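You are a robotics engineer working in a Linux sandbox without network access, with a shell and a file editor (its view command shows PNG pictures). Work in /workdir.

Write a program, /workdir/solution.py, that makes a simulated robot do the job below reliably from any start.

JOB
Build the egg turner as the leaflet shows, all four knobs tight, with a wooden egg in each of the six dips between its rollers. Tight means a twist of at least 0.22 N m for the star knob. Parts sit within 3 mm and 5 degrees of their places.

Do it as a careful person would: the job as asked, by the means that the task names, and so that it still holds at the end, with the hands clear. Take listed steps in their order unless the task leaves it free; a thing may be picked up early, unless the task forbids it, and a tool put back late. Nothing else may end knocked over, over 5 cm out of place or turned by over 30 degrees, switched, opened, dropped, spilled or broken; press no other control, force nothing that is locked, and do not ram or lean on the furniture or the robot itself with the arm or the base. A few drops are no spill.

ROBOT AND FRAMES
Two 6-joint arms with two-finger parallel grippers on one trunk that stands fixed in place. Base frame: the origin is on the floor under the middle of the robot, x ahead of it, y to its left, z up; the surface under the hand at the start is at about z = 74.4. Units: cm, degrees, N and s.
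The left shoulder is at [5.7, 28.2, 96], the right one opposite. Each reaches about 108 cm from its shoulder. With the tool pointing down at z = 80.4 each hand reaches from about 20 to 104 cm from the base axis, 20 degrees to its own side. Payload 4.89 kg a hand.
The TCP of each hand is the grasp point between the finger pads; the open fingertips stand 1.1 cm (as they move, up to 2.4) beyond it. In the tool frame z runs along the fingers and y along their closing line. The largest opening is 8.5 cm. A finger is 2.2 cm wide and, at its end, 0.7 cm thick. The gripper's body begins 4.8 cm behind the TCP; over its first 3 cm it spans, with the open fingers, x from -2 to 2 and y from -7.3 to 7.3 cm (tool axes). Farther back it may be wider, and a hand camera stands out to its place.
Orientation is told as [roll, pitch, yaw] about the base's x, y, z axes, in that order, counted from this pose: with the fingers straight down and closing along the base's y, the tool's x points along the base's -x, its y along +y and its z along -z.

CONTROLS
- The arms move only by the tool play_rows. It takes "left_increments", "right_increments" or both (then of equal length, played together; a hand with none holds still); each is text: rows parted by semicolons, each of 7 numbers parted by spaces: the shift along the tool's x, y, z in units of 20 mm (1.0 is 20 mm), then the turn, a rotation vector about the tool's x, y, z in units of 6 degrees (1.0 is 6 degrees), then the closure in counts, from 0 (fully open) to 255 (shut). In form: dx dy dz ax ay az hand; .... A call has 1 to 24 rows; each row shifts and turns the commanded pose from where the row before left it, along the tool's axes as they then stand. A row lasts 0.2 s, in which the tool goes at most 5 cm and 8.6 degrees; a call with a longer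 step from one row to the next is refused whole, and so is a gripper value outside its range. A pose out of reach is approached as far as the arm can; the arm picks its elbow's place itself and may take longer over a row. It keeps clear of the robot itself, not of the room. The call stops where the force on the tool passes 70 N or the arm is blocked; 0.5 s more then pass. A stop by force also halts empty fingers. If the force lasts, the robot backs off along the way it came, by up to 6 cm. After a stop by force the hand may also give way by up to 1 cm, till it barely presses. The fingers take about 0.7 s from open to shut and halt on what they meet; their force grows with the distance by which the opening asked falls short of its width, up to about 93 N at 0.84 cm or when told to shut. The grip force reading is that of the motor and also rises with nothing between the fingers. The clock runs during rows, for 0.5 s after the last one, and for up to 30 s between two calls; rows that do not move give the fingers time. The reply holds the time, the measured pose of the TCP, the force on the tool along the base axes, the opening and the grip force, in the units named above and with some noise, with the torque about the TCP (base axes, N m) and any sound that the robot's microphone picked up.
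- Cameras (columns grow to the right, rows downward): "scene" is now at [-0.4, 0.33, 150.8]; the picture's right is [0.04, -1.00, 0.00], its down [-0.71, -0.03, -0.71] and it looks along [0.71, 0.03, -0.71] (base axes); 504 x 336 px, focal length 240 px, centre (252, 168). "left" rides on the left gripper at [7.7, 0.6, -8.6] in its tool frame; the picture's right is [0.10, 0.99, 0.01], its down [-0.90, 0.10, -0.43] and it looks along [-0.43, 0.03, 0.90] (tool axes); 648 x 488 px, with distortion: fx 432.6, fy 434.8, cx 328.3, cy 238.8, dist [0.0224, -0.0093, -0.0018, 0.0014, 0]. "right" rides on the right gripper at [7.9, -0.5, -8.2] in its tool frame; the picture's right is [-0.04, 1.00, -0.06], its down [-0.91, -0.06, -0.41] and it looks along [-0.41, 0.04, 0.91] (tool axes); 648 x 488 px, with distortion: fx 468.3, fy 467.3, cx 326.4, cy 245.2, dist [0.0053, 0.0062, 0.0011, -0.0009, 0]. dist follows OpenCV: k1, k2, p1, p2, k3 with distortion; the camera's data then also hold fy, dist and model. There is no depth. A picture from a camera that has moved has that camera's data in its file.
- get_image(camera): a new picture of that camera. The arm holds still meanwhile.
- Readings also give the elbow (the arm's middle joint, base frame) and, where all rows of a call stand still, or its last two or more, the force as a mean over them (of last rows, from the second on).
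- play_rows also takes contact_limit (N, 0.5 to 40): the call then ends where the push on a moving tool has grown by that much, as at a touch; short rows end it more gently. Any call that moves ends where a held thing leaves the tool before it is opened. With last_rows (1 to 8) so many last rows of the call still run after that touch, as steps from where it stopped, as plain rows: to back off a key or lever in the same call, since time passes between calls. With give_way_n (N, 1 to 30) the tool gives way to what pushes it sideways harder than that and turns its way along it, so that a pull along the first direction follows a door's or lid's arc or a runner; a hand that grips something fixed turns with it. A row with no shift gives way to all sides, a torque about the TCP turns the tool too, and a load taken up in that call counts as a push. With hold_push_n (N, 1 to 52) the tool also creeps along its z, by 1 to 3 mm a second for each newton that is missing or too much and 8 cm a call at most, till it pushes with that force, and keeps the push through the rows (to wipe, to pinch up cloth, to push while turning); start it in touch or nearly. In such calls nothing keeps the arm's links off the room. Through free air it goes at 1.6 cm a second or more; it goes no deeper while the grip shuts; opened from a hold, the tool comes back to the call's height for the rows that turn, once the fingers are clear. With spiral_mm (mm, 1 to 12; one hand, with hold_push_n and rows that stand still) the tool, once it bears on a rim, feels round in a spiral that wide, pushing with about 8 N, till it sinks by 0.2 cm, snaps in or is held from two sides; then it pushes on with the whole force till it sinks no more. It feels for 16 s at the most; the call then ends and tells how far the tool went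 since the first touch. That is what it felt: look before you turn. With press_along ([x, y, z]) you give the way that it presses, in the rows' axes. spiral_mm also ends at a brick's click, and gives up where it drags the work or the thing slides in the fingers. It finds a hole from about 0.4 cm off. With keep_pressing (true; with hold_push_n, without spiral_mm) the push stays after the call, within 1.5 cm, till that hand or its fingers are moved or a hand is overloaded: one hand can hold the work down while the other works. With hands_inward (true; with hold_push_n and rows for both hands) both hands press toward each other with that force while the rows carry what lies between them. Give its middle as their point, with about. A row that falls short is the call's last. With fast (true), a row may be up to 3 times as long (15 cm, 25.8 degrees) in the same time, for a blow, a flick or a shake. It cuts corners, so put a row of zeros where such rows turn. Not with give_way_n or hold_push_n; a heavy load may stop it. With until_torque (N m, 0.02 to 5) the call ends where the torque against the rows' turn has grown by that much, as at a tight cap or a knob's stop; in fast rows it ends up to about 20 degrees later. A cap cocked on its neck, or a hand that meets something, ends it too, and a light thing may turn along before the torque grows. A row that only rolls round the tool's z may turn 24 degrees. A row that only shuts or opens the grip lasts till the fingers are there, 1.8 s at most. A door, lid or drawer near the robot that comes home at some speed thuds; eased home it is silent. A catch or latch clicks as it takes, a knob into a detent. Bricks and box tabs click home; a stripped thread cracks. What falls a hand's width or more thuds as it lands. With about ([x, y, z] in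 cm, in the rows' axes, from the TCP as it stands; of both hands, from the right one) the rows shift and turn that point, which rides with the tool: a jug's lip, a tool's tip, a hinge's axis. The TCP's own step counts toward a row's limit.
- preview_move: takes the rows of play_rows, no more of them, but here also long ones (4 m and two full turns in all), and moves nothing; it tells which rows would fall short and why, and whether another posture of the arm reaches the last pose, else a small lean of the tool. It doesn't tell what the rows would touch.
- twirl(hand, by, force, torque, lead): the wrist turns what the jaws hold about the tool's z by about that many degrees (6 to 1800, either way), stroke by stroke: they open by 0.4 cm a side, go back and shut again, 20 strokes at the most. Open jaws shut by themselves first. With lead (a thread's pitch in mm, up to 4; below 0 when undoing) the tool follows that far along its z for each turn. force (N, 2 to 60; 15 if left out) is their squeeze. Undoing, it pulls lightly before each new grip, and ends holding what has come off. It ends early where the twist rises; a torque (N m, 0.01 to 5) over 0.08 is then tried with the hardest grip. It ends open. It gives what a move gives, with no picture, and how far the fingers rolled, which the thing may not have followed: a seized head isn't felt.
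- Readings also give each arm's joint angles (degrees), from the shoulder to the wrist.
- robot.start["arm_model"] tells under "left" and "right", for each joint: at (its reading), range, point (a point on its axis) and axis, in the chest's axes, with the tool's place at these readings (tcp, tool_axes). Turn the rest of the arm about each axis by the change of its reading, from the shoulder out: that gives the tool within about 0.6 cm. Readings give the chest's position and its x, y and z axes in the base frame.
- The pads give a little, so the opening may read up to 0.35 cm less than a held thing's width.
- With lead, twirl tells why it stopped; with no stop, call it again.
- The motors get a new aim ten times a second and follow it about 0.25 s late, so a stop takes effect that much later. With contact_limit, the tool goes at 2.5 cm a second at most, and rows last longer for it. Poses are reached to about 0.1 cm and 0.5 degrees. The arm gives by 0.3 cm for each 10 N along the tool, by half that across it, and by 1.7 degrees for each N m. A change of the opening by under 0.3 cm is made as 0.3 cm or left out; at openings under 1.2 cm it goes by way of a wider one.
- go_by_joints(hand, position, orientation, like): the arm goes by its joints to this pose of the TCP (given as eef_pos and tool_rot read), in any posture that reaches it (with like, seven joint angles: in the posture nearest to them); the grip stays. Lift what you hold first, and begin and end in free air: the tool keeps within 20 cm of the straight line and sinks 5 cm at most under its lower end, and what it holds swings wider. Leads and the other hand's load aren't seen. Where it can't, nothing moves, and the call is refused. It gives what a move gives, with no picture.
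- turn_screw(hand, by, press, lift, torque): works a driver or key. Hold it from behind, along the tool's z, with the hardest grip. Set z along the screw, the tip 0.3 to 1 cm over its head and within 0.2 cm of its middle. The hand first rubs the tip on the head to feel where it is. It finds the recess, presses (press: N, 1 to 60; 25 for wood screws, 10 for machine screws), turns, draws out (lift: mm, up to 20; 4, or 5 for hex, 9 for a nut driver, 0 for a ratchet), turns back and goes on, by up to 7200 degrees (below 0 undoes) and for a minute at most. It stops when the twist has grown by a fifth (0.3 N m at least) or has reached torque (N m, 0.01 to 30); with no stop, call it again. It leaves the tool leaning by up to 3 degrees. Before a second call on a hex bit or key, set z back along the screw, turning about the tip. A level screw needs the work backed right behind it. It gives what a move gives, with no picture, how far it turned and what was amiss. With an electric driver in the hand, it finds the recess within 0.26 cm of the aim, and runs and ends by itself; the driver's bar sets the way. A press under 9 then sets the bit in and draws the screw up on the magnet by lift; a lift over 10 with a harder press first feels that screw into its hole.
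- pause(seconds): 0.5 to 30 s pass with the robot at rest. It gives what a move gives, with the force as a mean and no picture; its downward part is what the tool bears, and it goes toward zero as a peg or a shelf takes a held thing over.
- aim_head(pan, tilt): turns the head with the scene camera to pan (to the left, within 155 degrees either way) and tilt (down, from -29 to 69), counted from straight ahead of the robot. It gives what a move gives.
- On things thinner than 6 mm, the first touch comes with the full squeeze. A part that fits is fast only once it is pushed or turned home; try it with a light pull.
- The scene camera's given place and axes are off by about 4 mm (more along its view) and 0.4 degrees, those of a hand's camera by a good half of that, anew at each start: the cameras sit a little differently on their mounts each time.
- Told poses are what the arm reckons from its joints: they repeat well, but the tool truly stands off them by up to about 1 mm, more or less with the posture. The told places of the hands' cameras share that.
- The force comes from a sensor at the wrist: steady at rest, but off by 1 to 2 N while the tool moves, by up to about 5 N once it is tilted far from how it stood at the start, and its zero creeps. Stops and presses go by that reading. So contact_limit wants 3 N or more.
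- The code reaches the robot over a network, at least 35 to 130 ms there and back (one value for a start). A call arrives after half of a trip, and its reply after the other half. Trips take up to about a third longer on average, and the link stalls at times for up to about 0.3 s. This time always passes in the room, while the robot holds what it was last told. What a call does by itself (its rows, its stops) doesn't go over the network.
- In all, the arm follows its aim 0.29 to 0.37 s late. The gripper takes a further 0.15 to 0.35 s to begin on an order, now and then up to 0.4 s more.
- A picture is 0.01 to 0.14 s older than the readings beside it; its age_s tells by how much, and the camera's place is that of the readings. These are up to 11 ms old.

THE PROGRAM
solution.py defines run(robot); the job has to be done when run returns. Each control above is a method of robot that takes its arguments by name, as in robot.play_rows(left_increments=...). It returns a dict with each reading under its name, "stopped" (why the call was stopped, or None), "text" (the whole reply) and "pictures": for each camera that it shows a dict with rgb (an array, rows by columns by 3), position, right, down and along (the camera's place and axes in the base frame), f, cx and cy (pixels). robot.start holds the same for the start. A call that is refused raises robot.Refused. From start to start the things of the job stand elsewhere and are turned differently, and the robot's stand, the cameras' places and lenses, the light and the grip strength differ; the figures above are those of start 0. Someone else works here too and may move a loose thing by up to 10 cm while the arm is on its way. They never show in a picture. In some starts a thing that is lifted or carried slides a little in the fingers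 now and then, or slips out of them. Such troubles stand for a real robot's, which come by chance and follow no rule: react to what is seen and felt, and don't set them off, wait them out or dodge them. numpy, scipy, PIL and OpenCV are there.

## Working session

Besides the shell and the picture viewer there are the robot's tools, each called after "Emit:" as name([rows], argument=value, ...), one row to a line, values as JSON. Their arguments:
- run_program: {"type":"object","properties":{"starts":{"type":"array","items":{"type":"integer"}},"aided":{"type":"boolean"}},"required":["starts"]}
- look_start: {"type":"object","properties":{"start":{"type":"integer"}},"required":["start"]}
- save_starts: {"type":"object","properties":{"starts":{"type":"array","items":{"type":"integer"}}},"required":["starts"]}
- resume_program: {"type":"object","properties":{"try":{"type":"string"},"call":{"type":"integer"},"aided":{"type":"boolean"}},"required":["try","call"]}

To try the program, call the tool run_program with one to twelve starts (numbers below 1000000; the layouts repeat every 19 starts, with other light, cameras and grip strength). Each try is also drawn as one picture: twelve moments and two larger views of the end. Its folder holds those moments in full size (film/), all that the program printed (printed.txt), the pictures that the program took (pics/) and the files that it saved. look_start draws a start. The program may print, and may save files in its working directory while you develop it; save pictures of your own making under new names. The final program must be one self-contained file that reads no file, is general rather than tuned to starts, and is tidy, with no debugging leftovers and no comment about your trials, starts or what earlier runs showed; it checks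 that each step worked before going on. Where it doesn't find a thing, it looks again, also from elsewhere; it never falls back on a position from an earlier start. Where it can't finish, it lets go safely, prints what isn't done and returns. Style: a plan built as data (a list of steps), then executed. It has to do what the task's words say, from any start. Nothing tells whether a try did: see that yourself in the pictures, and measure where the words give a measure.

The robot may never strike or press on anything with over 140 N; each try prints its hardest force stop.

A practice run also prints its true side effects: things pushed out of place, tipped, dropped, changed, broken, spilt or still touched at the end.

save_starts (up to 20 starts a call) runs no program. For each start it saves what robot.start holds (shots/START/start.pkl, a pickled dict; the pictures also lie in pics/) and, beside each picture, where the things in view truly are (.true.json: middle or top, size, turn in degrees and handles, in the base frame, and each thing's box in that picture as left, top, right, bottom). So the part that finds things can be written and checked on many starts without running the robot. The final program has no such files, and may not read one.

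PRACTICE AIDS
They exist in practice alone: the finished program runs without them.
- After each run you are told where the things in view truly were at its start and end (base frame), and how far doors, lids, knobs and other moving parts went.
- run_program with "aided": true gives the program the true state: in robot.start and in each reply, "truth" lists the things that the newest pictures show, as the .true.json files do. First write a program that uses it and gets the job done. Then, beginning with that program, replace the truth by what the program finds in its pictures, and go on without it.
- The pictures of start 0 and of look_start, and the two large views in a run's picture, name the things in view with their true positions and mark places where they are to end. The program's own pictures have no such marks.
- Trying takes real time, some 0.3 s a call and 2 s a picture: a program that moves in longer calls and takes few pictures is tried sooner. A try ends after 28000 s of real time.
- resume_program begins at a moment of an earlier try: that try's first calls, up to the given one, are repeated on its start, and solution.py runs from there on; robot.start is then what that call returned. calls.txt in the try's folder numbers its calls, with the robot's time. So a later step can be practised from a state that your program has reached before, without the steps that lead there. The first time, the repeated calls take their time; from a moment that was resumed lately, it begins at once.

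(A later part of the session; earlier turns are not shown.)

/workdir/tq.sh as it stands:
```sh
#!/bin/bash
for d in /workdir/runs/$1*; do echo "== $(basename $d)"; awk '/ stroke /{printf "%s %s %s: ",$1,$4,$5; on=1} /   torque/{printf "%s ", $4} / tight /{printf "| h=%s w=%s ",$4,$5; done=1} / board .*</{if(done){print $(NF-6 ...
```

Emit:
run_program(starts=[116,117,118,119,127,128,129,134,140,142,143,144])

```text
start 116: the program ran to its end; ended at 2382 s after 1401 calls; force stops 0; side effects: none; picture: runs/038_start116/film.png
truly, at the start (base frame, cm): turner base board middle [86.2, 7.9, 77.9], turned 97.0 degrees; notched rail middle [78.5, 57.4, 75.9], turned -2.0 degrees; blue keeper strip middle [86.6, 42.5, 74.6], turned 7.0 degrees; notched rail middle [77.8, 47.0, 75.9], turned 9.0 degrees; blue keeper strip middle [76.4, 34.8, 74.6], turned 5.0 degrees; red push bar middle [84.0, 29.3, 75.7], turned 8.0 degrees; beech roller middle [89.9, -17.9, 76.9], turned -74.0 degrees; beech roller middle [91.7, -24.4, 76.9], turned -75.0 degrees; beech roller middle [93.5, -30.8, 76.9], turned -74.0 degrees; beech roller middle [95.3, -37.3, 76.9], turned -74.0 degrees; white wooden egg middle [68.5, -18.2, 76.0], turned -77.0 degrees; white wooden egg middle [67.9, 15.9, 76.6], turned -100.0 degrees; white wooden egg middle [67.4, 9.4, 76.6], turned -74.0 degrees; white wooden egg middle [67.4, 2.9, 76.6], turned 91.0 degrees; white wooden egg middle [67.5, -3.6, 76.6], turned 91.0 degrees; white wooden egg middle [67.6, -10.1, 76.6], turned -66.0 degrees
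truly, at the end (base frame, cm): turner base board middle [85.9, 7.9, 77.9], turned 98.0 degrees; notched rail middle [96.0, 9.4, 77.8], turned -82.0 degrees; blue keeper strip middle [96.0, 9.4, 80.2], turned -82.0 degrees; notched rail middle [78.7, 7.0, 77.8], turned -82.0 degrees; blue keeper strip middle [78.8, 7.0, 80.2], turned -82.0 degrees; red push bar middle [76.2, 6.7, 82.2], turned -82.0 degrees; beech roller middle [84.8, 17.7, 78.9], turned 98.0 degrees; beech roller middle [85.7, 11.2, 78.9], turned 98.0 degrees; beech roller middle [87.5, -1.6, 78.9], turned 98.0 degrees; beech roller middle [86.4, 4.7, 78.9], turned 98.0 degrees; white wooden egg middle [89.7, 15.1, 80.6], turned 96.0 degrees; white wooden egg middle [82.5, 14.0, 80.8], turned 99.0 degrees; white wooden egg middle [91.5, 2.2, 80.8], turned 95.0 degrees; white wooden egg middle [90.6, 8.6, 80.7], turned 100.0 degrees; white wooden egg middle [84.3, 1.2, 80.8], turned 97.0 degrees; white wooden egg middle [83.4, 7.6, 80.8], turned 99.0 degrees

start 117: the program ran to its end; ended at 2319 s after 1320 calls; force stops 0; side effects: none; picture: runs/038_start117/film.png
truly, at the start (base frame, cm): turner base board middle [85.2, 6.9, 77.6], turned 97.0 degrees; notched rail middle [90.6, 48.6, 75.5], turned 174.0 degrees; blue keeper strip middle [84.1, 40.4, 74.2], turned 6.0 degrees; notched rail middle [83.8, 58.9, 75.5], turned 179.0 degrees; blue keeper strip middle [80.1, 35.8, 74.2], turned 7.0 degrees; red push bar middle [85.0, 27.3, 75.3], turned 5.0 degrees; beech roller middle [89.1, -17.9, 76.6], turned -102.0 degrees; beech roller middle [87.7, -24.7, 76.6], turned -102.0 degrees; beech roller middle [86.3, -31.4, 76.6], turned -102.0 degrees; beech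 roller middle [84.9, -38.2, 76.6], turned -102.0 degrees; white wooden egg middle [65.5, 26.2, 76.3], turned -64.0 degrees; white wooden egg middle [65.8, 19.4, 76.3], turned 86.0 degrees; white wooden egg middle [66.1, 12.7, 76.3], turned -96.0 degrees; white wooden egg middle [66.3, 6.1, 76.3], turned 107.0 degrees; white wooden egg middle [66.6, -0.6, 76.3], turned -84.0 degrees; white wooden egg middle [66.2, -7.4, 76.3], turned 112.0 degrees
truly, at the end (base frame, cm): turner base board middle [84.7, 7.1, 77.6], turned 98.0 degrees; notched rail middle [77.2, 6.1, 77.5], turned 98.0 degrees; blue keeper strip middle [95.0, 8.6, 80.0], turned -83.0 degrees; notched rail middle [95.1, 8.5, 77.5], turned 98.0 degrees; blue keeper strip middle [77.3, 6.1, 80.0], turned -82.0 degrees; red push bar middle [74.6, 5.9, 82.1], turned -83.0 degrees; beech roller middle [86.2, -2.9, 78.6], turned 98.0 degrees; beech roller middle [85.3, 3.8, 78.6], turned 98.0 degrees; beech roller middle [84.4, 10.4, 78.6], turned 98.0 degrees; beech roller middle [83.5, 17.1, 78.6], turned 98.0 degrees; white wooden egg middle [81.2, 13.4, 80.5], turned 99.0 degrees; white wooden egg middle [89.7, 7.7, 80.4], turned 97.0 degrees; white wooden egg middle [90.4, 1.0, 80.5], turned 99.0 degrees; white wooden egg middle [88.6, 14.4, 80.5], turned 98.0 degrees; white wooden egg middle [83.0, 0.0, 80.6], turned 99.0 degrees; white wooden egg middle [82.2, 6.7, 80.5], turned 95.0 degrees

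start 118: the program ran to its end; ended at 2217 s after 1263 calls; force stops 0; side effects: none; picture: runs/038_start118/film.png
truly, at the start (base frame, cm): turner base board middle [86.7, 13.0, 77.5], turned -88.0 degrees; notched rail middle [80.4, 59.2, 75.6], turned -13.0 degrees; blue keeper strip middle [76.3, 45.1, 74.3], turned 8.0 degrees; notched rail middle [78.4, 49.6, 75.6], turned 10.0 degrees; blue keeper strip middle [74.5, 37.3, 74.3], turned 13.0 degrees; red push bar middle [83.4, 32.9, 75.3], turned 0.0 degrees; beech roller middle [89.9, -13.8, 76.5], turned -81.0 degrees; beech roller middle [90.9, -20.4, 76.5], turned -81.0 degrees; beech roller middle [92.0, -27.0, 76.5], turned -81.0 degrees; beech roller middle [93.0, -33.6, 76.5], turned -81.0 degrees; white wooden egg middle [66.4, 28.0, 76.3], turned -88.0 degrees; white wooden egg middle [66.8, 21.6, 76.3], turned 82.0 degrees; white wooden egg middle [67.2, 15.1, 76.3], turned 94.0 degrees; white wooden egg middle [67.6, 8.7, 76.3], turned 84.0 degrees; white wooden egg middle [67.2, 2.2, 76.3], turned 87.0 degrees; white wooden egg middle [68.4, -4.2, 76.3], turned 100.0 degrees
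truly, at the end (base frame, cm): turner base board middle [83.7, 12.9, 77.5], turned -88.0 degrees; notched rail middle [73.5, 12.6, 77.4], turned -88.0 degrees; blue keeper strip middle [90.9, 13.3, 79.9], turned -88.0 degrees; notched rail middle [90.9, 13.1, 77.4], turned -88.0 degrees; blue keeper strip middle [73.6, 12.6, 79.9], turned -88.0 degrees; red push bar middle [93.5, 13.4, 81.9], turned -88.0 degrees; beech roller middle [83.5, 16.1, 78.6], turned -88.0 degrees; beech roller middle [83.7, 9.7, 78.6], turned -88.0 degrees; beech roller middle [83.9, 3.2, 78.6], turned -88.0 degrees; beech roller middle [83.1, 22.6, 78.6], turned -88.0 degrees; white wooden egg middle [86.0, 19.4, 80.4], turned -91.0 degrees; white wooden egg middle [78.8, 19.2, 80.3], turned -89.0 degrees; white wooden egg middle [86.4, 6.6, 80.4], turned -88.0 degrees; white wooden egg middle [86.3, 13.0, 80.5], turned -87.0 degrees; white wooden egg middle [79.3, 6.3, 80.4], turned -89.0 degrees; white wooden egg middle [79.2, 12.8, 80.5], turned -88.0 degrees

start 119: the program ran to its end; ended at 2155 s after 1265 calls; force stops 0; side effects: none; picture: runs/038_start119/film.png
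truly, at the start (base frame, cm): turner base board middle [88.2, 1.5, 78.6], turned -87.0 degrees; notched rail middle [86.0, 55.9, 76.7], turned -30.0 degrees; blue keeper strip middle [80.6, 34.5, 75.5], turned 8.0 degrees; notched rail middle [86.7, 40.4, 76.7], turned 5.0 degrees; blue keeper strip middle [75.6, 28.9, 75.5], turned 3.0 degrees; red push bar middle [88.0, 25.1, 76.5], turned -160.0 degrees; beech roller middle [93.1, -23.1, 77.7], turned -88.0 degrees; beech roller middle [93.3, -29.6, 77.7], turned -88.0 degrees; beech roller middle [93.5, -36.0, 77.7], turned -88.0 degrees; beech roller middle [93.7, -42.4, 77.7], turned -88.0 degrees; white wooden egg middle [68.5, 23.8, 76.9], turned -75.0 degrees; white wooden egg middle [68.9, 12.0, 77.5], turned 71.0 degrees; white wooden egg middle [69.0, 5.7, 77.5], turned 72.0 degrees; white wooden egg middle [69.2, -0.5, 77.5], turned 79.0 degrees; white wooden egg middle [69.2, -6.8, 77.5], turned 121.0 degrees; white wooden egg middle [69.4, -12.9, 77.5], turned 91.0 degrees
truly, at the end (base frame, cm): turner base board middle [85.4, 1.6, 78.6], turned -87.0 degrees; notched rail middle [92.4, 1.9, 78.5], turned -87.0 degrees; blue keeper strip middle [75.8, 1.1, 80.9], turned -87.0 degrees; notched rail middle [75.7, 1.0, 78.5], turned -87.0 degrees; blue keeper strip middle [92.3, 1.9, 80.9], turned -87.0 degrees; red push bar middle [94.8, 2.0, 82.8], turned -87.0 degrees; beech roller middle [85.5, -1.6, 79.6], turned -87.0 degrees; beech roller middle [85.7, -7.8, 79.6], turned -87.0 degrees; beech roller middle [85.1, 4.6, 79.6], turned -87.0 degrees; beech roller middle [84.8, 10.9, 79.6], turned -87.0 degrees; white wooden egg middle [81.2, -5.0, 81.4], turned -95.0 degrees; white wooden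 egg middle [80.6, 7.5, 81.3], turned -89.0 degrees; white wooden egg middle [80.9, 1.3, 81.3], turned -86.0 degrees; white wooden egg middle [88.2, -4.6, 81.4], turned -84.0 degrees; white wooden egg middle [87.5, 7.9, 81.4], turned -86.0 degrees; white wooden egg middle [87.9, 1.6, 81.4], turned -90.0 degrees

start 127: the program ran to its end; ended at 2027 s after 1189 calls; force stops 0; side effects: none; picture: runs/038_start127/film.png
truly, at the start (base frame, cm): turner base board middle [89.3, 5.1, 77.3], turned -93.0 degrees; notched rail middle [88.7, 23.4, 75.6], turned 176.0 degrees; blue keeper strip middle [85.0, 35.1, 74.4], turned 0.0 degrees; notched rail middle [86.0, 39.6, 75.6], turned 2.0 degrees; blue keeper strip middle [87.6, 29.2, 74.4], turned -9.0 degrees; red push bar middle [106.5, 44.9, 75.4], turned 3.0 degrees; beech roller middle [91.2, -19.2, 75.9], turned -87.0 degrees; beech roller middle [91.4, -29.7, 76.5], turned -88.0 degrees; beech roller middle [91.7, -35.7, 76.5], turned -88.0 degrees; beech roller middle [91.9, -41.7, 76.5], turned -88.0 degrees; white wooden egg middle [70.9, 26.3, 75.7], turned 18.0 degrees; white wooden egg middle [67.9, 13.2, 76.2], turned -58.0 degrees; white wooden egg middle [68.2, 7.2, 76.2], turned 124.0 degrees; white wooden egg middle [68.7, 1.4, 76.2], turned 94.0 degrees; white wooden egg middle [69.2, -4.4, 76.2], turned -64.0 degrees; white wooden egg middle [69.6, -10.3, 76.2], turned -98.0 degrees
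truly, at the end (base frame, cm): turner base board middle [85.3, 5.3, 77.3], turned -94.0 degrees; notched rail middle [91.8, 4.9, 77.2], turned 86.0 degrees; blue keeper strip middle [91.8, 4.9, 79.5], turned -93.0 degrees; notched rail middle [76.1, 5.9, 77.2], turned -94.0 degrees; blue keeper strip middle [76.2, 6.0, 79.5], turned -94.0 degrees; red push bar middle [94.1, 4.7, 81.3], turned -94.0 degrees; beech roller middle [84.4, -3.5, 78.3], turned -94.0 degrees; beech roller middle [84.9, 2.4, 78.3], turned -94.0 degrees; beech roller middle [85.3, 8.2, 78.3], turned -94.0 degrees; beech roller middle [85.6, 14.2, 78.3], turned -94.0 degrees; white wooden egg middle [87.9, 11.0, 79.9], turned -97.0 degrees; white wooden egg middle [80.7, -0.3, 80.0], turned -95.0 degrees; white wooden egg middle [81.2, 5.6, 80.0], turned -95.0 degrees; white wooden egg middle [87.5, 5.2, 80.0], turned -92.0 degrees; white wooden egg middle [87.3, -0.7, 80.0], turned -90.0 degrees; white wooden egg middle [81.4, 11.5, 79.9], turned -97.0 degrees

start 128: the program ran to its end; ended at 2455 s after 1399 calls; force stops 0; side effects: none; picture: runs/038_start128/film.png
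truly, at the start (base frame, cm): turner base board middle [81.2, 3.6, 76.7], turned 98.0 degrees; notched rail middle [70.6, 44.7, 74.9], turned 28.0 degrees; blue keeper strip middle [70.6, 37.3, 73.7], turned 15.0 degrees; notched rail middle [70.5, 57.2, 74.9], turned -8.0 degrees; blue keeper strip middle [79.0, 31.4, 73.7], turned 13.0 degrees; red push bar middle [87.3, 28.9, 74.7], turned 7.0 degrees; beech roller middle [90.3, -20.8, 75.8], turned -83.0 degrees; beech roller middle [91.1, -26.6, 75.8], turned -83.0 degrees; beech roller middle [91.8, -32.5, 75.8], turned -83.0 degrees; beech roller middle [92.6, -38.4, 75.8], turned -83.0 degrees; white wooden egg middle [62.3, 19.2, 75.6], turned 96.0 degrees; white wooden egg middle [62.9, 13.5, 75.6], turned -86.0 degrees; white wooden egg middle [63.5, 7.7, 75.6], turned 96.0 degrees; white wooden egg middle [64.1, 2.0, 75.6], turned 96.0 degrees; white wooden egg middle [64.7, -3.7, 75.6], turned -83.0 degrees; white wooden egg middle [65.3, -9.4, 75.6], turned 100.0 degrees
truly, at the end (base frame, cm): turner base board middle [79.1, 3.5, 76.7], turned 98.0 degrees; notched rail middle [72.7, 2.6, 76.6], turned -82.0 degrees; blue keeper strip middle [72.7, 2.6, 78.7], turned -82.0 degrees; notched rail middle [88.0, 4.8, 76.6], turned -82.0 degrees; blue keeper strip middle [88.0, 4.8, 78.7], turned -82.0 degrees; red push bar middle [70.4, 2.4, 80.5], turned 98.0 degrees; beech roller middle [78.1, 12.1, 77.6], turned 98.0 degrees; beech roller middle [79.6, 0.7, 77.6], turned 98.0 degrees; beech roller middle [80.4, -5.0, 77.6], turned 98.0 degrees; beech roller middle [78.8, 6.5, 77.6], turned 98.0 degrees; white wooden egg middle [82.4, 9.9, 79.2], turned 97.0 degrees; white wooden egg middle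 [76.1, 9.0, 79.3], turned 98.0 degrees; white wooden egg middle [84.0, -1.6, 79.2], turned 96.0 degrees; white wooden egg middle [83.2, 4.2, 79.1], turned 98.0 degrees; white wooden egg middle [76.9, 3.3, 79.2], turned 94.0 degrees; white wooden egg middle [77.7, -2.5, 79.2], turned 99.0 degrees

start 129: the program ran to its end; ended at 3074 s after 1971 calls; force stops 0; side effects: none; picture: runs/038_start129/film.png
truly, at the start (base frame, cm): turner base board middle [94.1, 5.0, 77.4], turned -85.0 degrees; notched rail middle [93.2, 48.2, 75.6], turned -16.0 degrees; blue keeper strip middle [79.4, 41.6, 74.3], turned -13.0 degrees; notched rail middle [82.9, 58.3, 75.6], turned 175.0 degrees; blue keeper strip middle [89.5, 33.2, 74.3], turned -9.0 degrees; red push bar middle [90.5, 24.5, 75.4], turned 1.0 degrees; beech roller middle [93.6, -20.3, 76.5], turned -86.0 degrees; beech roller middle [94.0, -26.4, 76.5], turned -86.0 degrees; beech roller middle [94.4, -32.6, 76.5], turned -86.0 degrees; beech roller middle [94.7, -38.7, 76.5], turned -86.0 degrees; white wooden egg middle [70.7, 24.2, 76.3], turned 120.0 degrees; white wooden egg middle [72.0, 18.4, 76.3], turned 96.0 degrees; white wooden egg middle [73.2, 12.5, 76.3], turned 82.0 degrees; white wooden egg middle [74.5, 6.7, 76.3], turned 102.0 degrees; white wooden egg middle [75.8, 0.9, 76.3], turned 82.0 degrees; white wooden egg middle [71.9, -27.0, 75.7], turned -30.0 degrees
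truly, at the end (base frame, cm): turner base board middle [91.2, 4.9, 77.4], turned -85.0 degrees; notched rail middle [97.8, 5.4, 77.3], turned -85.0 degrees; blue keeper strip middle [97.8, 5.5, 79.5], turned -85.0 degrees; notched rail middle [81.9, 4.1, 77.3], turned 95.0 degrees; blue keeper strip middle [81.9, 4.2, 79.5], turned -85.0 degrees; red push bar middle [100.2, 5.7, 81.4], turned -85.0 degrees; beech roller middle [91.5, -4.1, 78.3], turned -86.0 degrees; beech roller middle [91.3, 1.9, 78.3], turned -85.0 degrees; beech roller middle [90.6, 7.9, 78.3], turned -85.0 degrees; beech roller middle [90.2, 13.9, 78.3], turned -85.0 degrees; white wooden egg middle [92.9, 11.1, 80.1], turned -84.0 degrees; white wooden egg middle [86.4, 10.6, 80.1], turned -85.0 degrees; white wooden egg middle [87.4, -1.4, 80.2], turned -84.0 degrees; white wooden egg middle [86.8, 4.5, 80.0], turned -91.0 degrees; white wooden egg middle [93.9, -0.9, 80.1], turned -81.0 degrees; white wooden egg middle [93.5, 5.1, 80.0], turned -87.0 degrees

start 134: the program ran to its end; ended at 1902 s after 1134 calls; force stops 0; side effects: none; picture: runs/038_start134/film.png
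truly, at the start (base frame, cm): turner base board middle [87.7, 3.0, 77.5], turned -97.0 degrees; notched rail middle [85.4, 61.2, 75.7], turned 9.0 degrees; blue keeper strip middle [88.9, 38.1, 74.5], turned -17.0 degrees; notched rail middle [80.5, 51.0, 75.7], turned 20.0 degrees; blue keeper strip middle [85.4, 32.0, 74.5], turned -21.0 degrees; red push bar middle [82.1, 25.6, 75.5], turned -16.0 degrees; beech roller middle [85.5, -18.1, 76.6], turned -96.0 degrees; beech roller middle [84.9, -24.2, 76.6], turned -96.0 degrees; beech roller middle [84.2, -30.2, 76.6], turned -96.0 degrees; beech roller middle [83.6, -36.2, 76.6], turned -96.0 degrees; white wooden egg middle [67.6, 21.5, 76.4], turned 87.0 degrees; white wooden egg middle [67.2, 15.7, 76.4], turned 63.0 degrees; white wooden egg middle [66.9, 9.8, 76.4], turned 87.0 degrees; white wooden egg middle [66.6, 3.9, 76.4], turned -93.0 degrees; white wooden egg middle [66.2, -1.9, 76.4], turned 67.0 degrees; white wooden egg middle [65.9, -7.7, 76.4], turned -70.0 degrees
truly, at the end (base frame, cm): turner base board middle [83.9, 3.6, 77.5], turned -97.0 degrees; notched rail middle [90.3, 2.9, 77.4], turned -97.0 degrees; blue keeper strip middle [90.3, 2.9, 79.6], turned -97.0 degrees; notched rail middle [74.7, 4.8, 77.4], turned -97.0 degrees; blue keeper strip middle [74.8, 4.8, 79.6], turned -97.0 degrees; red push bar middle [92.6, 2.5, 81.4], turned -97.0 degrees; beech roller middle [84.0, 6.5, 78.4], turned -97.0 degrees; beech roller middle [82.7, -5.1, 78.4], turned -97.0 degrees; beech roller middle [83.4, 0.7, 78.4], turned -97.0 degrees; beech roller middle [84.8, 12.4, 78.4], turned -97.0 degrees; white wooden egg middle [78.9, -1.7, 80.0], turned -97.0 degrees; white wooden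 egg middle [80.3, 10.0, 80.0], turned -97.0 degrees; white wooden egg middle [79.6, 4.1, 80.1], turned -98.0 degrees; white wooden egg middle [86.1, 3.3, 80.2], turned -98.0 degrees; white wooden egg middle [85.4, -2.5, 80.1], turned -97.0 degrees; white wooden egg middle [86.9, 9.2, 80.1], turned -100.0 degrees

start 140: the program ran to its end; ended at 2336 s after 1386 calls; force stops 0; side effects: none; picture: runs/038_start140/film.png
truly, at the start (base frame, cm): turner base board middle [84.5, 3.0, 76.9], turned 87.0 degrees; notched rail middle [88.4, 52.5, 75.1], turned -39.0 degrees; blue keeper strip middle [77.0, 34.7, 73.9], turned 7.0 degrees; notched rail middle [79.2, 41.9, 75.1], turned -2.0 degrees; blue keeper strip middle [79.4, 28.3, 73.9], turned 6.0 degrees; red push bar middle [87.3, 24.0, 74.9], turned -2.0 degrees; beech roller middle [80.1, -20.3, 76.0], turned -84.0 degrees; beech roller middle [80.8, -26.3, 76.0], turned -84.0 degrees; beech roller middle [81.4, -32.4, 76.0], turned -84.0 degrees; beech roller middle [82.0, -38.4, 76.0], turned -84.0 degrees; white wooden egg middle [64.7, 20.1, 75.8], turned -92.0 degrees; white wooden egg middle [65.3, 14.2, 75.8], turned -101.0 degrees; white wooden egg middle [66.0, 8.3, 75.8], turned -77.0 degrees; white wooden egg middle [66.6, 2.5, 75.8], turned -61.0 degrees; white wooden egg middle [67.3, -3.4, 75.8], turned 109.0 degrees; white wooden egg middle [67.9, -9.2, 75.8], turned 96.0 degrees
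truly, at the end (base frame, cm): turner base board middle [83.9, 3.2, 76.9], turned 88.0 degrees; notched rail middle [93.1, 2.8, 76.8], turned -92.0 degrees; blue keeper strip middle [77.4, 3.5, 79.0], turned -92.0 degrees; notched rail middle [77.3, 3.4, 76.8], turned -92.0 degrees; blue keeper strip middle [93.1, 2.8, 79.0], turned 88.0 degrees; red push bar middle [75.0, 3.5, 80.8], turned -92.0 degrees; beech roller middle [84.2, 6.0, 77.8], turned 88.0 degrees; beech roller middle [84.3, 12.0, 77.8], turned 88.0 degrees; beech roller middle [84.0, 0.1, 77.8], turned 88.0 degrees; beech roller middle [83.8, -5.7, 77.8], turned 88.0 degrees; white wooden egg middle [81.6, 3.2, 79.6], turned 90.0 degrees; white wooden egg middle [81.4, -2.7, 79.5], turned 86.0 degrees; white wooden egg middle [81.8, 9.1, 79.5], turned 87.0 degrees; white wooden egg middle [87.9, -3.0, 79.5], turned 87.0 degrees; white wooden egg middle [88.3, 2.9, 79.5], turned 85.0 degrees; white wooden egg middle [88.4, 8.9, 79.4], turned 91.0 degrees

start 142: the program ran to its end; ended at 1936 s after 1135 calls; force stops 0; side effects: none; picture: runs/038_start142/film.png
truly, at the start (base frame, cm): turner base board middle [88.1, 13.0, 77.1], turned -88.0 degrees; notched rail middle [85.0, 33.4, 75.2], turned -175.0 degrees; blue keeper strip middle [79.0, 41.9, 73.9], turned 6.0 degrees; notched rail middle [76.7, 48.0, 75.2], turned -2.0 degrees; blue keeper strip middle [73.0, 37.4, 73.9], turned 6.0 degrees; red push bar middle [86.1, 60.1, 75.0], turned 154.0 degrees; beech roller middle [85.2, -11.7, 76.1], turned -76.0 degrees; beech roller middle [86.7, -18.0, 76.1], turned -78.0 degrees; beech roller middle [88.2, -24.2, 76.1], turned -76.0 degrees; beech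 roller middle [89.8, -30.4, 76.1], turned -76.0 degrees; white wooden egg middle [66.3, 26.6, 75.9], turned -54.0 degrees; white wooden egg middle [67.2, 20.4, 75.9], turned 98.0 degrees; white wooden egg middle [68.1, 14.2, 75.9], turned -66.0 degrees; white wooden egg middle [69.0, 8.0, 75.9], turned 126.0 degrees; white wooden egg middle [69.9, 2.0, 75.9], turned 70.0 degrees; white wooden egg middle [70.8, -4.2, 75.9], turned 113.0 degrees
truly, at the end (base frame, cm): turner base board middle [85.6, 12.9, 77.1], turned -88.0 degrees; notched rail middle [75.8, 12.5, 77.0], turned 92.0 degrees; blue keeper strip middle [75.9, 12.5, 79.3], turned -88.0 degrees; notched rail middle [92.5, 13.1, 77.0], turned -88.0 degrees; blue keeper strip middle [92.6, 13.2, 79.3], turned -88.0 degrees; red push bar middle [95.1, 13.3, 81.3], turned 92.0 degrees; beech roller middle [85.1, 22.3, 78.1], turned -88.0 degrees; beech roller middle [85.3, 16.0, 78.1], turned -88.0 degrees; beech roller middle [85.8, 3.5, 78.1], turned -88.0 degrees; beech roller middle [85.5, 9.8, 78.1], turned -88.0 degrees; white wooden egg middle [87.9, 19.2, 79.9], turned -88.0 degrees; white wooden egg middle [88.1, 13.0, 79.9], turned -88.0 degrees; white wooden egg middle [81.1, 12.7, 79.9], turned -87.0 degrees; white wooden egg middle [81.5, 6.5, 79.9], turned -86.0 degrees; white wooden egg middle [88.1, 6.8, 79.8], turned -89.0 degrees; white wooden egg middle [80.9, 19.0, 79.8], turned -88.0 degrees

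start 143: the program ran to its end; ended at 2010 s after 1219 calls; force stops 0; side effects: none; picture: runs/038_start143/film.png
truly, at the start (base frame, cm): turner base board middle [90.3, 5.1, 77.4], turned -88.0 degrees; notched rail middle [98.2, 48.3, 75.7], turned -4.0 degrees; blue keeper strip middle [83.5, 38.1, 74.5], turned 1.0 degrees; notched rail middle [87.7, 24.3, 75.7], turned 0.0 degrees; blue keeper strip middle [86.0, 31.7, 74.5], turned -6.0 degrees; red push bar middle [94.4, 43.7, 75.5], turned -2.0 degrees; beech roller middle [86.0, -15.8, 76.6], turned -82.0 degrees; beech roller middle [86.8, -21.7, 76.6], turned -82.0 degrees; beech roller middle [87.6, -27.6, 76.6], turned -82.0 degrees; beech roller middle [88.4, -33.5, 76.6], turned -82.0 degrees; white wooden egg middle [65.6, -25.0, 75.8], turned -5.0 degrees; white wooden egg middle [69.5, 13.8, 76.3], turned -55.0 degrees; white wooden egg middle [70.0, 8.0, 76.3], turned 66.0 degrees; white wooden egg middle [70.5, 2.2, 76.3], turned 117.0 degrees; white wooden egg middle [71.0, -3.5, 76.3], turned 95.0 degrees; white wooden egg middle [71.5, -9.3, 76.3], turned -97.0 degrees
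truly, at the end (base frame, cm): turner base board middle [86.3, 5.0, 77.4], turned -89.0 degrees; notched rail middle [92.7, 5.1, 77.3], turned -89.0 degrees; blue keeper strip middle [77.4, 4.8, 79.5], turned -89.0 degrees; notched rail middle [77.3, 4.7, 77.3], turned -89.0 degrees; blue keeper strip middle [92.8, 5.2, 79.5], turned -89.0 degrees; red push bar middle [95.0, 5.2, 81.3], turned -89.0 degrees; beech roller middle [86.0, 13.7, 78.3], turned -89.0 degrees; beech roller middle [86.4, -3.8, 78.3], turned -89.0 degrees; beech roller middle [86.3, 2.0, 78.3], turned -89.0 degrees; beech roller middle [86.1, 7.8, 78.3], turned -89.0 degrees; white wooden egg middle [88.5, 10.8, 80.0], turned -88.0 degrees; white wooden egg middle [88.7, -0.8, 80.0], turned -87.0 degrees; white wooden egg middle [88.5, 5.0, 80.0], turned -93.0 degrees; white wooden egg middle [82.2, 4.8, 80.0], turned -90.0 degrees; white wooden egg middle [82.2, -0.9, 79.9], turned -85.0 degrees; white wooden egg middle [82.1, 10.7, 80.0], turned -87.0 degrees

start 144: the program ran to its end; ended at 1960 s after 1175 calls; force stops 0; side effects: none; picture: runs/038_start144/film.png
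truly, at the start (base frame, cm): turner base board middle [85.9, 2.1, 76.8], turned -85.0 degrees; notched rail middle [85.8, 24.0, 75.0], turned 177.0 degrees; blue keeper strip middle [87.8, 33.7, 73.8], turned -8.0 degrees; notched rail middle [76.0, 44.7, 75.0], turned -12.0 degrees; blue keeper strip middle [78.7, 28.3, 73.8], turned -1.0 degrees; red push bar middle [85.6, 52.8, 74.8], turned -10.0 degrees; beech roller middle [87.3, -22.6, 75.9], turned -97.0 degrees; beech roller middle [86.5, -28.8, 75.9], turned -97.0 degrees; beech roller middle [85.8, -34.9, 75.9], turned -97.0 degrees; beech roller middle [85.1, -41.1, 75.9], turned -97.0 degrees; white wooden egg middle [67.0, 20.7, 75.7], turned -109.0 degrees; white wooden egg middle [67.4, 14.7, 75.7], turned -102.0 degrees; white wooden egg middle [67.9, 8.7, 75.7], turned -74.0 degrees; white wooden egg middle [68.3, 2.7, 75.7], turned 94.0 degrees; white wooden egg middle [68.8, -3.4, 75.7], turned -112.0 degrees; white wooden egg middle [69.3, -9.4, 75.7], turned -112.0 degrees
truly, at the end (base frame, cm): turner base board middle [83.9, 2.1, 76.8], turned -85.0 degrees; notched rail middle [74.4, 1.4, 76.7], turned 95.0 degrees; blue keeper strip middle [90.7, 2.7, 79.0], turned -85.0 degrees; notched rail middle [90.6, 2.6, 76.7], turned -85.0 degrees; blue keeper strip middle [74.5, 1.4, 79.0], turned -85.0 degrees; red push bar middle [93.0, 2.9, 80.9], turned -85.0 degrees; beech roller middle [84.4, -7.0, 77.8], turned -85.0 degrees; beech roller middle [84.0, -0.9, 77.8], turned -85.0 degrees; beech roller middle [83.4, 5.1, 77.8], turned -85.0 degrees; beech roller middle [83.0, 11.1, 77.8], turned -85.0 degrees; white wooden egg middle [79.6, 1.8, 79.5], turned -88.0 degrees; white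 wooden egg middle [80.1, -4.3, 79.5], turned -86.0 degrees; white wooden egg middle [85.7, 8.3, 79.6], turned -85.0 degrees; white wooden egg middle [79.1, 7.8, 79.6], turned -87.0 degrees; white wooden egg middle [86.2, 2.3, 79.5], turned -86.0 degrees; white wooden egg middle [86.7, -3.7, 79.5], turned -84.0 degrees
```

```bash
cd /workdir; cp -r src tmp/src_v6; for d in runs/038_*; do echo "== $d"; awk '/CHECKPOINT/{c=$1" "$5" "$6} /Setback|CRASH|Not done|is built|OFF COURSE/{print c": "$0}' $d/printed.txt | cut -c1-170; done; ./tq.sh 038
```

```text
== runs/038_start116
c1400 stand_down clock: The egg turner is built and loaded.
== runs/038_start117
c1319 stand_down clock: The egg turner is built and loaded.
== runs/038_start118
c84 mount rail: Setback: the rail is no longer where it was.
c1262 stand_down clock: The egg turner is built and loaded.
== runs/038_start119
c507 tighten knob: c625 v81 OFF COURSE left <0.02 -0.07 -0.05 | -0.16 -0.20 -1.43> [65.02 [-11.55 0.00 0.00 -120.58]]
c1264 stand_down clock: The egg turner is built and loaded.
== runs/038_start127
c1188 stand_down clock: The egg turner is built and loaded.
== runs/038_start128
c976 mount knob: Setback: the knob is no longer where it was.
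c1398 stand_down clock: The egg turner is built and loaded.
== runs/038_start129
c297 mount knob: Setback: the knob is no longer where it was.
c1571 mount bar: Setback: the bar does not go into its seat.
c1674 take_stock bar: Setback: the bar slipped out of the fingers.
c1970 stand_down clock: The egg turner is built and loaded.
== runs/038_start134
c1133 stand_down clock: The egg turner is built and loaded.
== runs/038_start140
c317 mount knob: c319 v64 OFF COURSE left <-0.04 -0.35 0.20 | 0.48 0.46 0.14> [68.24 [-32.51 14.99 -18.96 -50.52]]
c540 mount knob: Setback: the knob is no longer where it was.
c1385 stand_down clock: The egg turner is built and loaded.
== runs/038_start142
c1134 stand_down clock: The egg turner is built and loaded.
== runs/038_start143
c482 tighten knob: c596 v78 OFF COURSE left <0.00 0.03 0.04 | 0.31 -0.07 -1.40> [65.63 [-8.92 0.00 0.00 -25.38]]
c1218 stand_down clock: The egg turner is built and loaded.
== runs/038_start144
c1174 stand_down clock: The egg turner is built and loaded.
== 038_start116
c354 left 17: stop .06 .02 .08 .11 stop -.02 .28 .28 .27 .20 .32 .26 .51 | h=.06 w=2.75 <.05 -.03 .12>
c544 left 25: stop .05 -.00 .10 .06 stop .05 .17 .03 .26 .28 .29 .40 | h=.05 w=2.75 <.03 -.03 .15>
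c701 right 9: stop .09 .12 .03 .09 .03 .01 stop .05 .03 .05 .07 stop .10 .12 .11 .09 stop .09 .06 .09 .07 stop .07 .06 .07 .07 stop .00 -.02 -.00 .04 stop -.01 .04 .08 .02 stop .60 .31 .39 | h=.14 w=2.73 <-.03 -.06 -.17>
c1062 right 25: stop .01 .02 -.06 .17 -.02 .20 .18 .21 .27 .25 .30 .36 | h=.10 w=2.75 <-.07 -.03 -.16>
== 038_start117
c390 left 25: stop .06 .09 .08 .14 .12 .11 .29 .25 .29 .19 .03 .39 .48 .50 | h=.06 w=2.88 <.11 -.04 .17>
c562 left 25: stop .00 -.00 .07 .06 stop .07 .20 .29 .21 .43 | h=.02 w=2.84 <.05 -.04 .08>
c714 right 9: stop .09 .15 .20 .26 .21 .34 .30 .20 .17 .69 | h=.15 w=2.84 <-.00 -.10 -.24>
c982 right 25: stop .07 .11 .11 .07 stop .15 .17 .14 .26 .38 .24 .41 | h=.19 w=2.84 <.01 .02 -.32>
== 038_start118
c407 left 25: stop .06 .03 .03 .11 stop .25 .26 .37 .45 | h=.10 w=2.73 <-.08 .05 .01>
c547 left 25: stop .08 .10 .22 .20 .25 .23 .37 .43 | h=.09 w=2.73 <-.08 -.03 .21>
c691 right 9: stop -.05 .11 .05 .19 -.18 .37 .37 .16 .27 | h=.04 w=2.73 <.11 .04 -.88>
c937 right 25: stop .03 -.02 -.12 -.00 stop .03 .21 .15 .37 .48 | h=.00 w=2.73 <.07 .05 -.25>
== 038_start119
c334 left 25: stop .02 -.05 .02 .08 stop .10 .13 .03 .43 .38 .33 | h=.10 w=2.59 <-.11 -.02 .24>
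c507 left 25: stop -.08 .06 -.02 .01 stop .02 .18 .16 .38 -.00 .22 .29 .46 .65 | h=.07 w=2.63 <-.00 -.01 -.03>
c667 right 9: stop -.03 .07 -.03 .29 .16 -.08 .14 .03 -.01 .18 .21 .33 .35 .41 | h=-.01 w=2.59 <.09 .14 -.54>
c933 right 25: stop .03 .00 -.01 .03 stop .18 .09 .04 .39 .18 .25 .35 | h=.06 w=2.59 <.06 .01 -.40>
== 038_start127
c332 left 25: stop .04 -.12 -.12 -.03 stop .10 .15 .27 .07 .16 .41 .34 .55 | h=-.04 w=2.48 <-.09 .05 -.06>
c507 left 25: stop -.06 -.03 .04 .03 stop -.02 .24 -.11 .08 .44 .43 .38 | h=-.00 w=2.48 <-.03 .05 .23>
c666 right 17: stop -.08 .05 .03 -.02 stop .11 .17 .19 .34 .38 .31 | h=.03 w=2.45 <.03 .02 -.57>
c842 right 25: stop .05 .01 -.06 -.00 stop .24 .14 .34 .25 .21 .37 | h=-.04 w=2.48 <.13 .02 -.52>
== 038_start128
c364 left 25: stop .06 .03 .17 .21 -.01 .07 .17 .34 .02 .19 .16 .44 .23 .32 | h=-.04 w=2.40 <.11 -.12 -.12>
c536 left 25: stop .01 .01 -.06 -.00 stop -.05 .27 .27 .27 .34 | h=-.09 w=2.40 <.08 .01 .22>
c692 right 9: stop -.02 -.00 -.03 -.04 stop .00 -.04 .01 -.03 stop -.01 -.01 -.01 -.03 stop .04 .11 -.03 -.12 stop .13 .27 .12 .38 .25 .75 | h=-.02 w=2.44 <-.09 -.10 -.29>
c1066 right 25: stop .10 -.07 .18 -.08 .11 .30 .17 .27 .44 | h=-.01 w=2.40 <-.02 -.03 -.21>
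== 038_start129
c396 left 9: stop .05 -.02 .11 .12 .25 .23 .23 .26 .30 .40 | h=.02 w=2.53 <-.00 -.01 .13>
c650 left 25: stop .02 .04 .03 .08 stop .14 .25 .29 .36 .30 | h=-.01 w=2.53 <-.05 .01 .30>
c845 right 9: stop .02 .01 -.01 -.03 stop .02 .01 .01 .01 stop .03 -.04 -.01 .02 stop .01 .01 -.05 -.01 stop -.01 -.04 -.02 -.01 stop -.02 -.02 .01 -.01 stop -.00 .03 .01 .02 stop -.03 -.01 -.01 -.01 stop .04 .01 -.02 -.02 stop .1
c1432 right 25: stop .04 .01 .13 .08 .11 .18 .21 .16 .27 .22 .34 .33 | h=.03 w=2.53 <.07 .01 -.27>
== 038_start134
c336 left 25: stop -.06 -.01 -.06 .10 stop .08 -.01 .26 .14 .22 .39 .41 | h=.01 w=2.48 <-.10 .02 .17>
c480 left 25: stop -.01 -.06 -.19 .02 stop .04 .08 .34 .24 .36 .40 | h=-.01 w=2.48 <-.14 -.01 .22>
c643 right 25: stop .13 .11 .08 -.04 .01 stop .13 -.08 -.01 .16 .26 .03 .41 .56 | h=-.06 w=2.48 <.04 .09 -.24>
c812 right 25: stop .05 .07 .00 .01 stop .23 .29 .23 .29 .31 .35 | h=.00 w=2.48 <.05 .06 -.52>
== 038_start140
c353 left 9: stop .04 .02 .32 .17 .23 .30 .26 .29 .14 .31 .56 | h=.05 w=2.49 <.00 -.08 .03>
c630 left 25: stop .02 .07 .01 .17 -.01 .18 .14 .21 .33 .31 .23 .38 | h=-.03 w=2.49 <.04 .00 .08>
c777 right 9: stop -.04 .08 .10 .12 .10 .17 .19 .08 .17 .25 .55 .44 | h=.01 w=2.49 <-.04 -.03 -.25>
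c1065 right 25: stop .00 .02 .09 .20 .07 .10 .12 .23 .25 .30 .44 | h=-.03 w=2.49 <-.03 -.04 -.19>
== 038_start142
c333 left 25: stop .04 .08 .09 .22 .21 .27 .24 .28 .38 | h=.20 w=2.65 <-.04 -.06 .20>
c470 left 25: stop .06 .08 .04 .18 .25 .35 .39 | h=.12 w=2.65 <-.01 .01 .07>
c598 right 9: stop -.12 .05 .10 .09 stop .18 .23 .30 .21 .41 | h=.08 w=2.65 <.05 .07 -.01>
c827 right 25: stop .03 .05 .18 .18 .21 .31 .38 .25 | h=.21 w=2.65 <.02 -.04 -.23>
== 038_start143
c332 left 25: stop .08 .02 .01 .12 -.08 .12 .25 .02 .06 .25 .18 .37 .38 | h=-.13 w=2.43 <-.10 .05 -.01>
c482 left 25: stop .13 .04 .09 .04 -.04 stop .04 .11 .14 .16 .05 .38 .27 .10 .52 | h=-.14 w=2.43 <-.04 .07 .01>
c638 right 9: stop .05 .10 -.06 .02 stop .16 .30 .29 .27 .29 | h=.01 w=2.40 <.07 .03 -.47>
c878 right 25: stop .14 .03 -.07 .16 .38 -.02 .07 -.04 .21 .25 .43 .14 .30 .19 .14 .56 | h=-.08 w=2.43 <.13 .04 -.06>
== 038_start144
c333 left 25: stop -.02 .02 .03 -.04 stop .18 .29 .11 .05 .28 .16 .34 .44 | h=-.04 w=2.52 <-.05 .06 .02>
c504 left 25: stop .06 .07 -.04 .08 stop .03 .14 .34 .15 .44 .41 | h=.02 w=2.52 <-.05 .01 .17>
c651 right 17: stop .06 -.00 .11 .13 .28 -.03 .17 .28 .17 .30 .24 .25 .40 | h=.01 w=2.52 <.04 .10 -.39>
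c836 right 25: stop .03 -.04 .04 .05 stop .03 .31 .33 .27 .19 .12 .29 .35 .37 | h=.03 w=2.55 <.07 .03 -.35>
```

View /workdir/runs/038_start119/film.png

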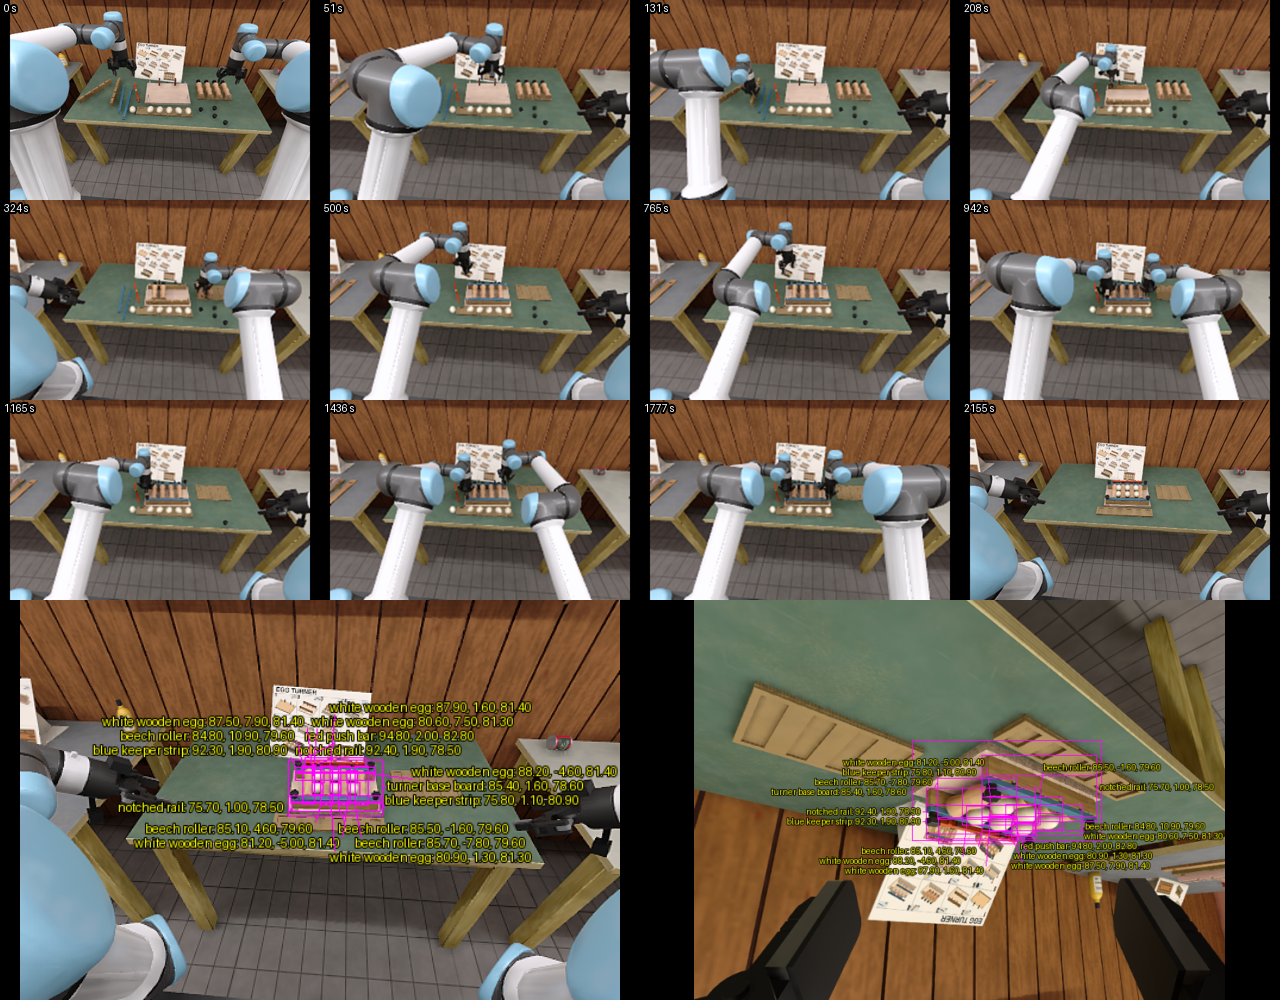

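```bash
cd /workdir && awk '/^c1571 /{on=1} on{print} /slipped/{if(on) n++} n&&/lowered/{exit}' runs/038_start129/printed.txt | grep -v "seat roller" | cut -c1-150 | head -75; echo; grep -B3 -A10 "^c319 " runs/038_start140/printed.txt | cut -c1-170;  grep -E "^c(318|319|320|322|323) " runs/038_start140/log.txt | cut -c1-170
```

```text
c1571 v139 board 0.90 0.97 219 <0.02 0.01 0.00 | 0.00 0.00 -0.00>
c1571 v139 == CHECKPOINT mount bar clock 2495.00 23:35
c1571 v139 hold bar [0 9.40 6.20 0] left <-0.00 0.99 3.93 | -0.00 -30.00 -90.00> 4.99 None
c1574 v140 follow bar 0.88 156 <-0.01 0.06 -0.00 | 0.00 0.00 0.07>
c1577 v141 follow bar 0.89 143 <0.03 -0.05 -0.00 | 0.00 0.00 0.07>
c1581 v141 width 1.52 1.56
c1583 v141 pull 0.60 0.90
c1587 v142 in hand 0.96 108 <0.33 -0.02 0.36 | -0.00 3.92 -0.00>
c1589 v143 in hand 0.47 107 <0.32 0.00 0.01 | -0.00 0.00 -0.00>
c1589 v143 board 0.85 0.77 99 <0.00 0.00 0.00 | 0.00 0.00 -0.01>
c1592 v144 in hand 0.49 108 <0.00 0.00 0.00 | 0.00 0.00 0.00>
c1595 v144 lowered True 1.49
c1596 v144 lowered True 1.49
c1598 v144 pull 0.60 0.48
c1602 v145 in hand 0.93 97 <0.13 -0.06 0.19 | 0.00 0.12 -0.00>
c1604 v146 in hand 0.50 108 <0.01 0.00 0.00 | 0.00 0.00 -0.00>
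c1604 v146 board 0.85 0.77 80 <0.00 -0.00 0.00 | 0.00 0.00 0.01>
c1607 v147 in hand 0.45 108 <-0.02 -0.00 0.00 | -0.00 0.00 0.00>
c1610 v147 lowered True 1.51
c1611 v147 lowered True 1.51
c1613 v147 pull 0.60 0.42
c1617 v148 in hand 0.95 97 <0.12 -0.08 0.20 | -0.00 -0.06 0.00>
c1619 v149 in hand 0.45 107 <0.00 -0.00 0.00 | -0.00 0.00 0.00>
c1619 v149 board 0.85 0.75 85 <0.02 -0.00 0.00 | 0.00 0.00 -0.03>
c1622 v150 in hand 0.53 109 <-0.01 0.00 0.00 | 0.00 0.00 0.00>
c1625 v150 lowered True 1.50
c1626 v150 lowered True 1.49
c1628 v150 pull 0.60 0.18
c1632 v151 in hand 0.94 97 <0.13 -0.05 0.17 | 0.00 0.32 -0.00>
c1634 v152 in hand 0.46 107 <-0.02 0.00 0.00 | 0.00 0.00 -0.00>
c1634 v152 board 0.85 0.79 87 <-0.00 0.00 0.00 | 0.00 0.00 0.00>
c1637 v153 in hand 0.49 106 <0.00 0.01 0.00 | 0.00 0.00 -0.00>
c1640 v153 lowered True 1.48
c1641 v153 lowered True 1.47
c1643 v153 pull 0.60 0.60
c1647 v154 in hand 0.94 98 <0.12 -0.07 0.18 | 0.00 -0.46 0.00>
c1649 v155 in hand 0.48 107 <0.04 0.00 0.00 | 0.00 0.00 -0.00>
c1649 v155 board 0.87 0.82 75 <-0.01 -0.00 0.00 | 0.00 0.00 0.02>
c1652 v156 in hand 0.51 107 <-0.04 0.00 0.00 | 0.00 0.00 -0.00>
c1655 v156 lowered True 1.48
c1656 v156 lowered True 1.48
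c1658 v156 pull 0.60 0.33
c1662 v157 in hand 0.95 98 <0.11 -0.07 0.18 | 0.00 -0.45 0.00>
c1664 v158 in hand 0.51 106 <-0.00 0.00 0.01 | 0.00 0.00 -0.00>
c1664 v158 board 0.87 0.83 89 <0.00 0.01 0.00 | 0.00 0.00 -0.02>
c1667 v159 in hand 0.50 107 <0.02 0.00 0.00 | 0.00 0.00 0.00>
c1670 v159 lowered True 1.49
c1671 v159 lowered True 1.48
c1673 v159 pull 0.60 0.61
Setback: the bar does not go into its seat.
c1674 v159 == CHECKPOINT take_stock bar clock 2609.20 23:37
Setback: the bar slipped out of the fingers.
c1676 v159 == CHECKPOINT take_stock bar clock 2615.80 23:37
c1705 v167 board 0.92 0.94 408 <-0.05 0.01 0.00 | 0.00 0.00 -0.01>
c1714 v170 board 0.88 0.94 621 <-0.01 -0.01 0.00 | 0.00 0.00 0.02>
c1714 v170    seat bar [0 9.40] False 0.04 328 <-0.01 -0.02 0.00 | 0.00 0.00 0.26>
c1723 v173 stock [[bar 0.81 True <90.81 23.96 74.87 | -88.55 -0.06 175.86>]] 9
c1723 v173 == CHECKPOINT nudge roller clock 2696.60 23:38
c1723 v173 nudge roller [-9.30 -1.40 4.70 90] [0.19 0.04 0.01] left 0.66
c1728 v175 board 0.88 0.96 137 <0.00 0.03 0.00 | 0.00 0.00 0.02>
c1731 v175 width 3.45 3.50
c1738 v176 board 0.91 0.97 219 <0.04 -0.04 0.00 | 0.00 0.00 0.01>
c1738 v176 == CHECKPOINT mount bar clock 2722.00 23:38
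c1738 v176 hold bar [0 9.40 6.20 0] left <-0.00 0.99 3.93 | -0.00 -30.00 -90.00> 10.92 <76.41 -0.65 104.12 | -45.00 -75.00 45.00>
c1742 v177 follow bar 0.94 162 <-0.03 -0.00 -0.03 | -0.00 0.19 -0.00>
c1745 v178 follow bar 0.94 142 <-0.10 0.00 0.03 | 0.00 -0.05 0.00>
c1749 v178 width 1.15 1.16
c1751 v178 pull 0.60 0.39
c1756 v179 in hand 0.97 121 <0.14 0.03 -0.12 | 0.00 -0.54 -0.00>
c1758 v180 in hand 0.90 43 <0.07 -0.02 0.00 | 0.00 0.00 -0.00>
c1761 v181 in hand 0.96 128 <0.06 0.00 -0.02 | 0.00 -0.08 -0.00>
c1764 v181 width 1.52 1.56
c1771 v182 in hand 0.93 90 <-0.06 0.03 -0.08 | 0.00 -0.20 -0.00>
c1773 v183 in hand 0.78 106 <-0.18 -0.00 0.00 | 0.00 0.00 -0.00>
c1773 v183 board 0.86 0.76 107 <0.02 0.01 0.00 | 0.00 0.00 0.02>

c317 v64    seat strip [0 -9.70] True 0.95 142 <-0.12 -0.02 -0.00 | 0.00 0.00 0.09>
c317 v64 == CHECKPOINT mount knob clock 541.20 22:02
c317 v64 hold knob [13.50 -9.70 6.50 0] left <0.35 0.60 3.28 | 0.00 -24.00 -120.00> 1.85 None
c319 v64 OFF COURSE left <-0.04 -0.35 0.20 | 0.48 0.46 0.14> [68.24 [-32.51 14.99 -18.96 -50.52]]
c321 v65 follow knob 0.91 46 <0.02 0.00 0.00 | 0.00 0.00 0.06>
c324 v66 follow knob 0.93 47 <-0.02 -0.03 0.00 | 0.00 0.00 0.48>
c328 v66 width 2.49 2.52
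c330 v66 pull 0.60 0.62
c336 v68 in hand 0.95 22 <-0.01 -0.01 -0.08 | 0.00 0.00 0.00>
c336 v68 board 0.95 0.94 39 <-0.01 -0.01 0.00 | 0.00 0.00 -0.04>
c339 v69 in hand 1.00 22 <0.02 -0.00 -0.00 | 0.00 0.00 0.00>
c343 v69 felt 0.58
c344 v69 touch 0.55
c346 v69 pull 0.10 1.96
c318 545.9 play_ r 14 [49.02 -40.97 104.14] [-0.40 -45.80 46.20] F [-0.50 0.10 1.40] T [-0.16 0.07 -0.06] w 8.53 0.0 
c319 549.8 play_ l 16 [64.16 -20.69 87.56] [-0.40 -23.60 -85.70] F [-0.10 0.10 0.90] T [0.04 -0.02 0.02] w 8.53 0.1 
c320 550.9 pause l 1 [64.20 -20.65 87.63] [-0.30 -23.80 -85.70] F [-0.49 0.17 1.12] T [0.02 -0.07 0.04] w 8.53 0.1 
c322 553.0 play_ l 6 [64.51 -20.51 80.23] [-0.30 -24.30 -85.70] F [-1.00 0.00 0.90] T [0.06 -0.14 0.07] w 3.6 0.1 
c323 554.0 pause l 1 [64.49 -20.52 80.23] [-0.30 -24.20 -85.70] F [-0.94 0.03 0.90] T [0.05 -0.15 0.07] w 3.6 0.0 
```

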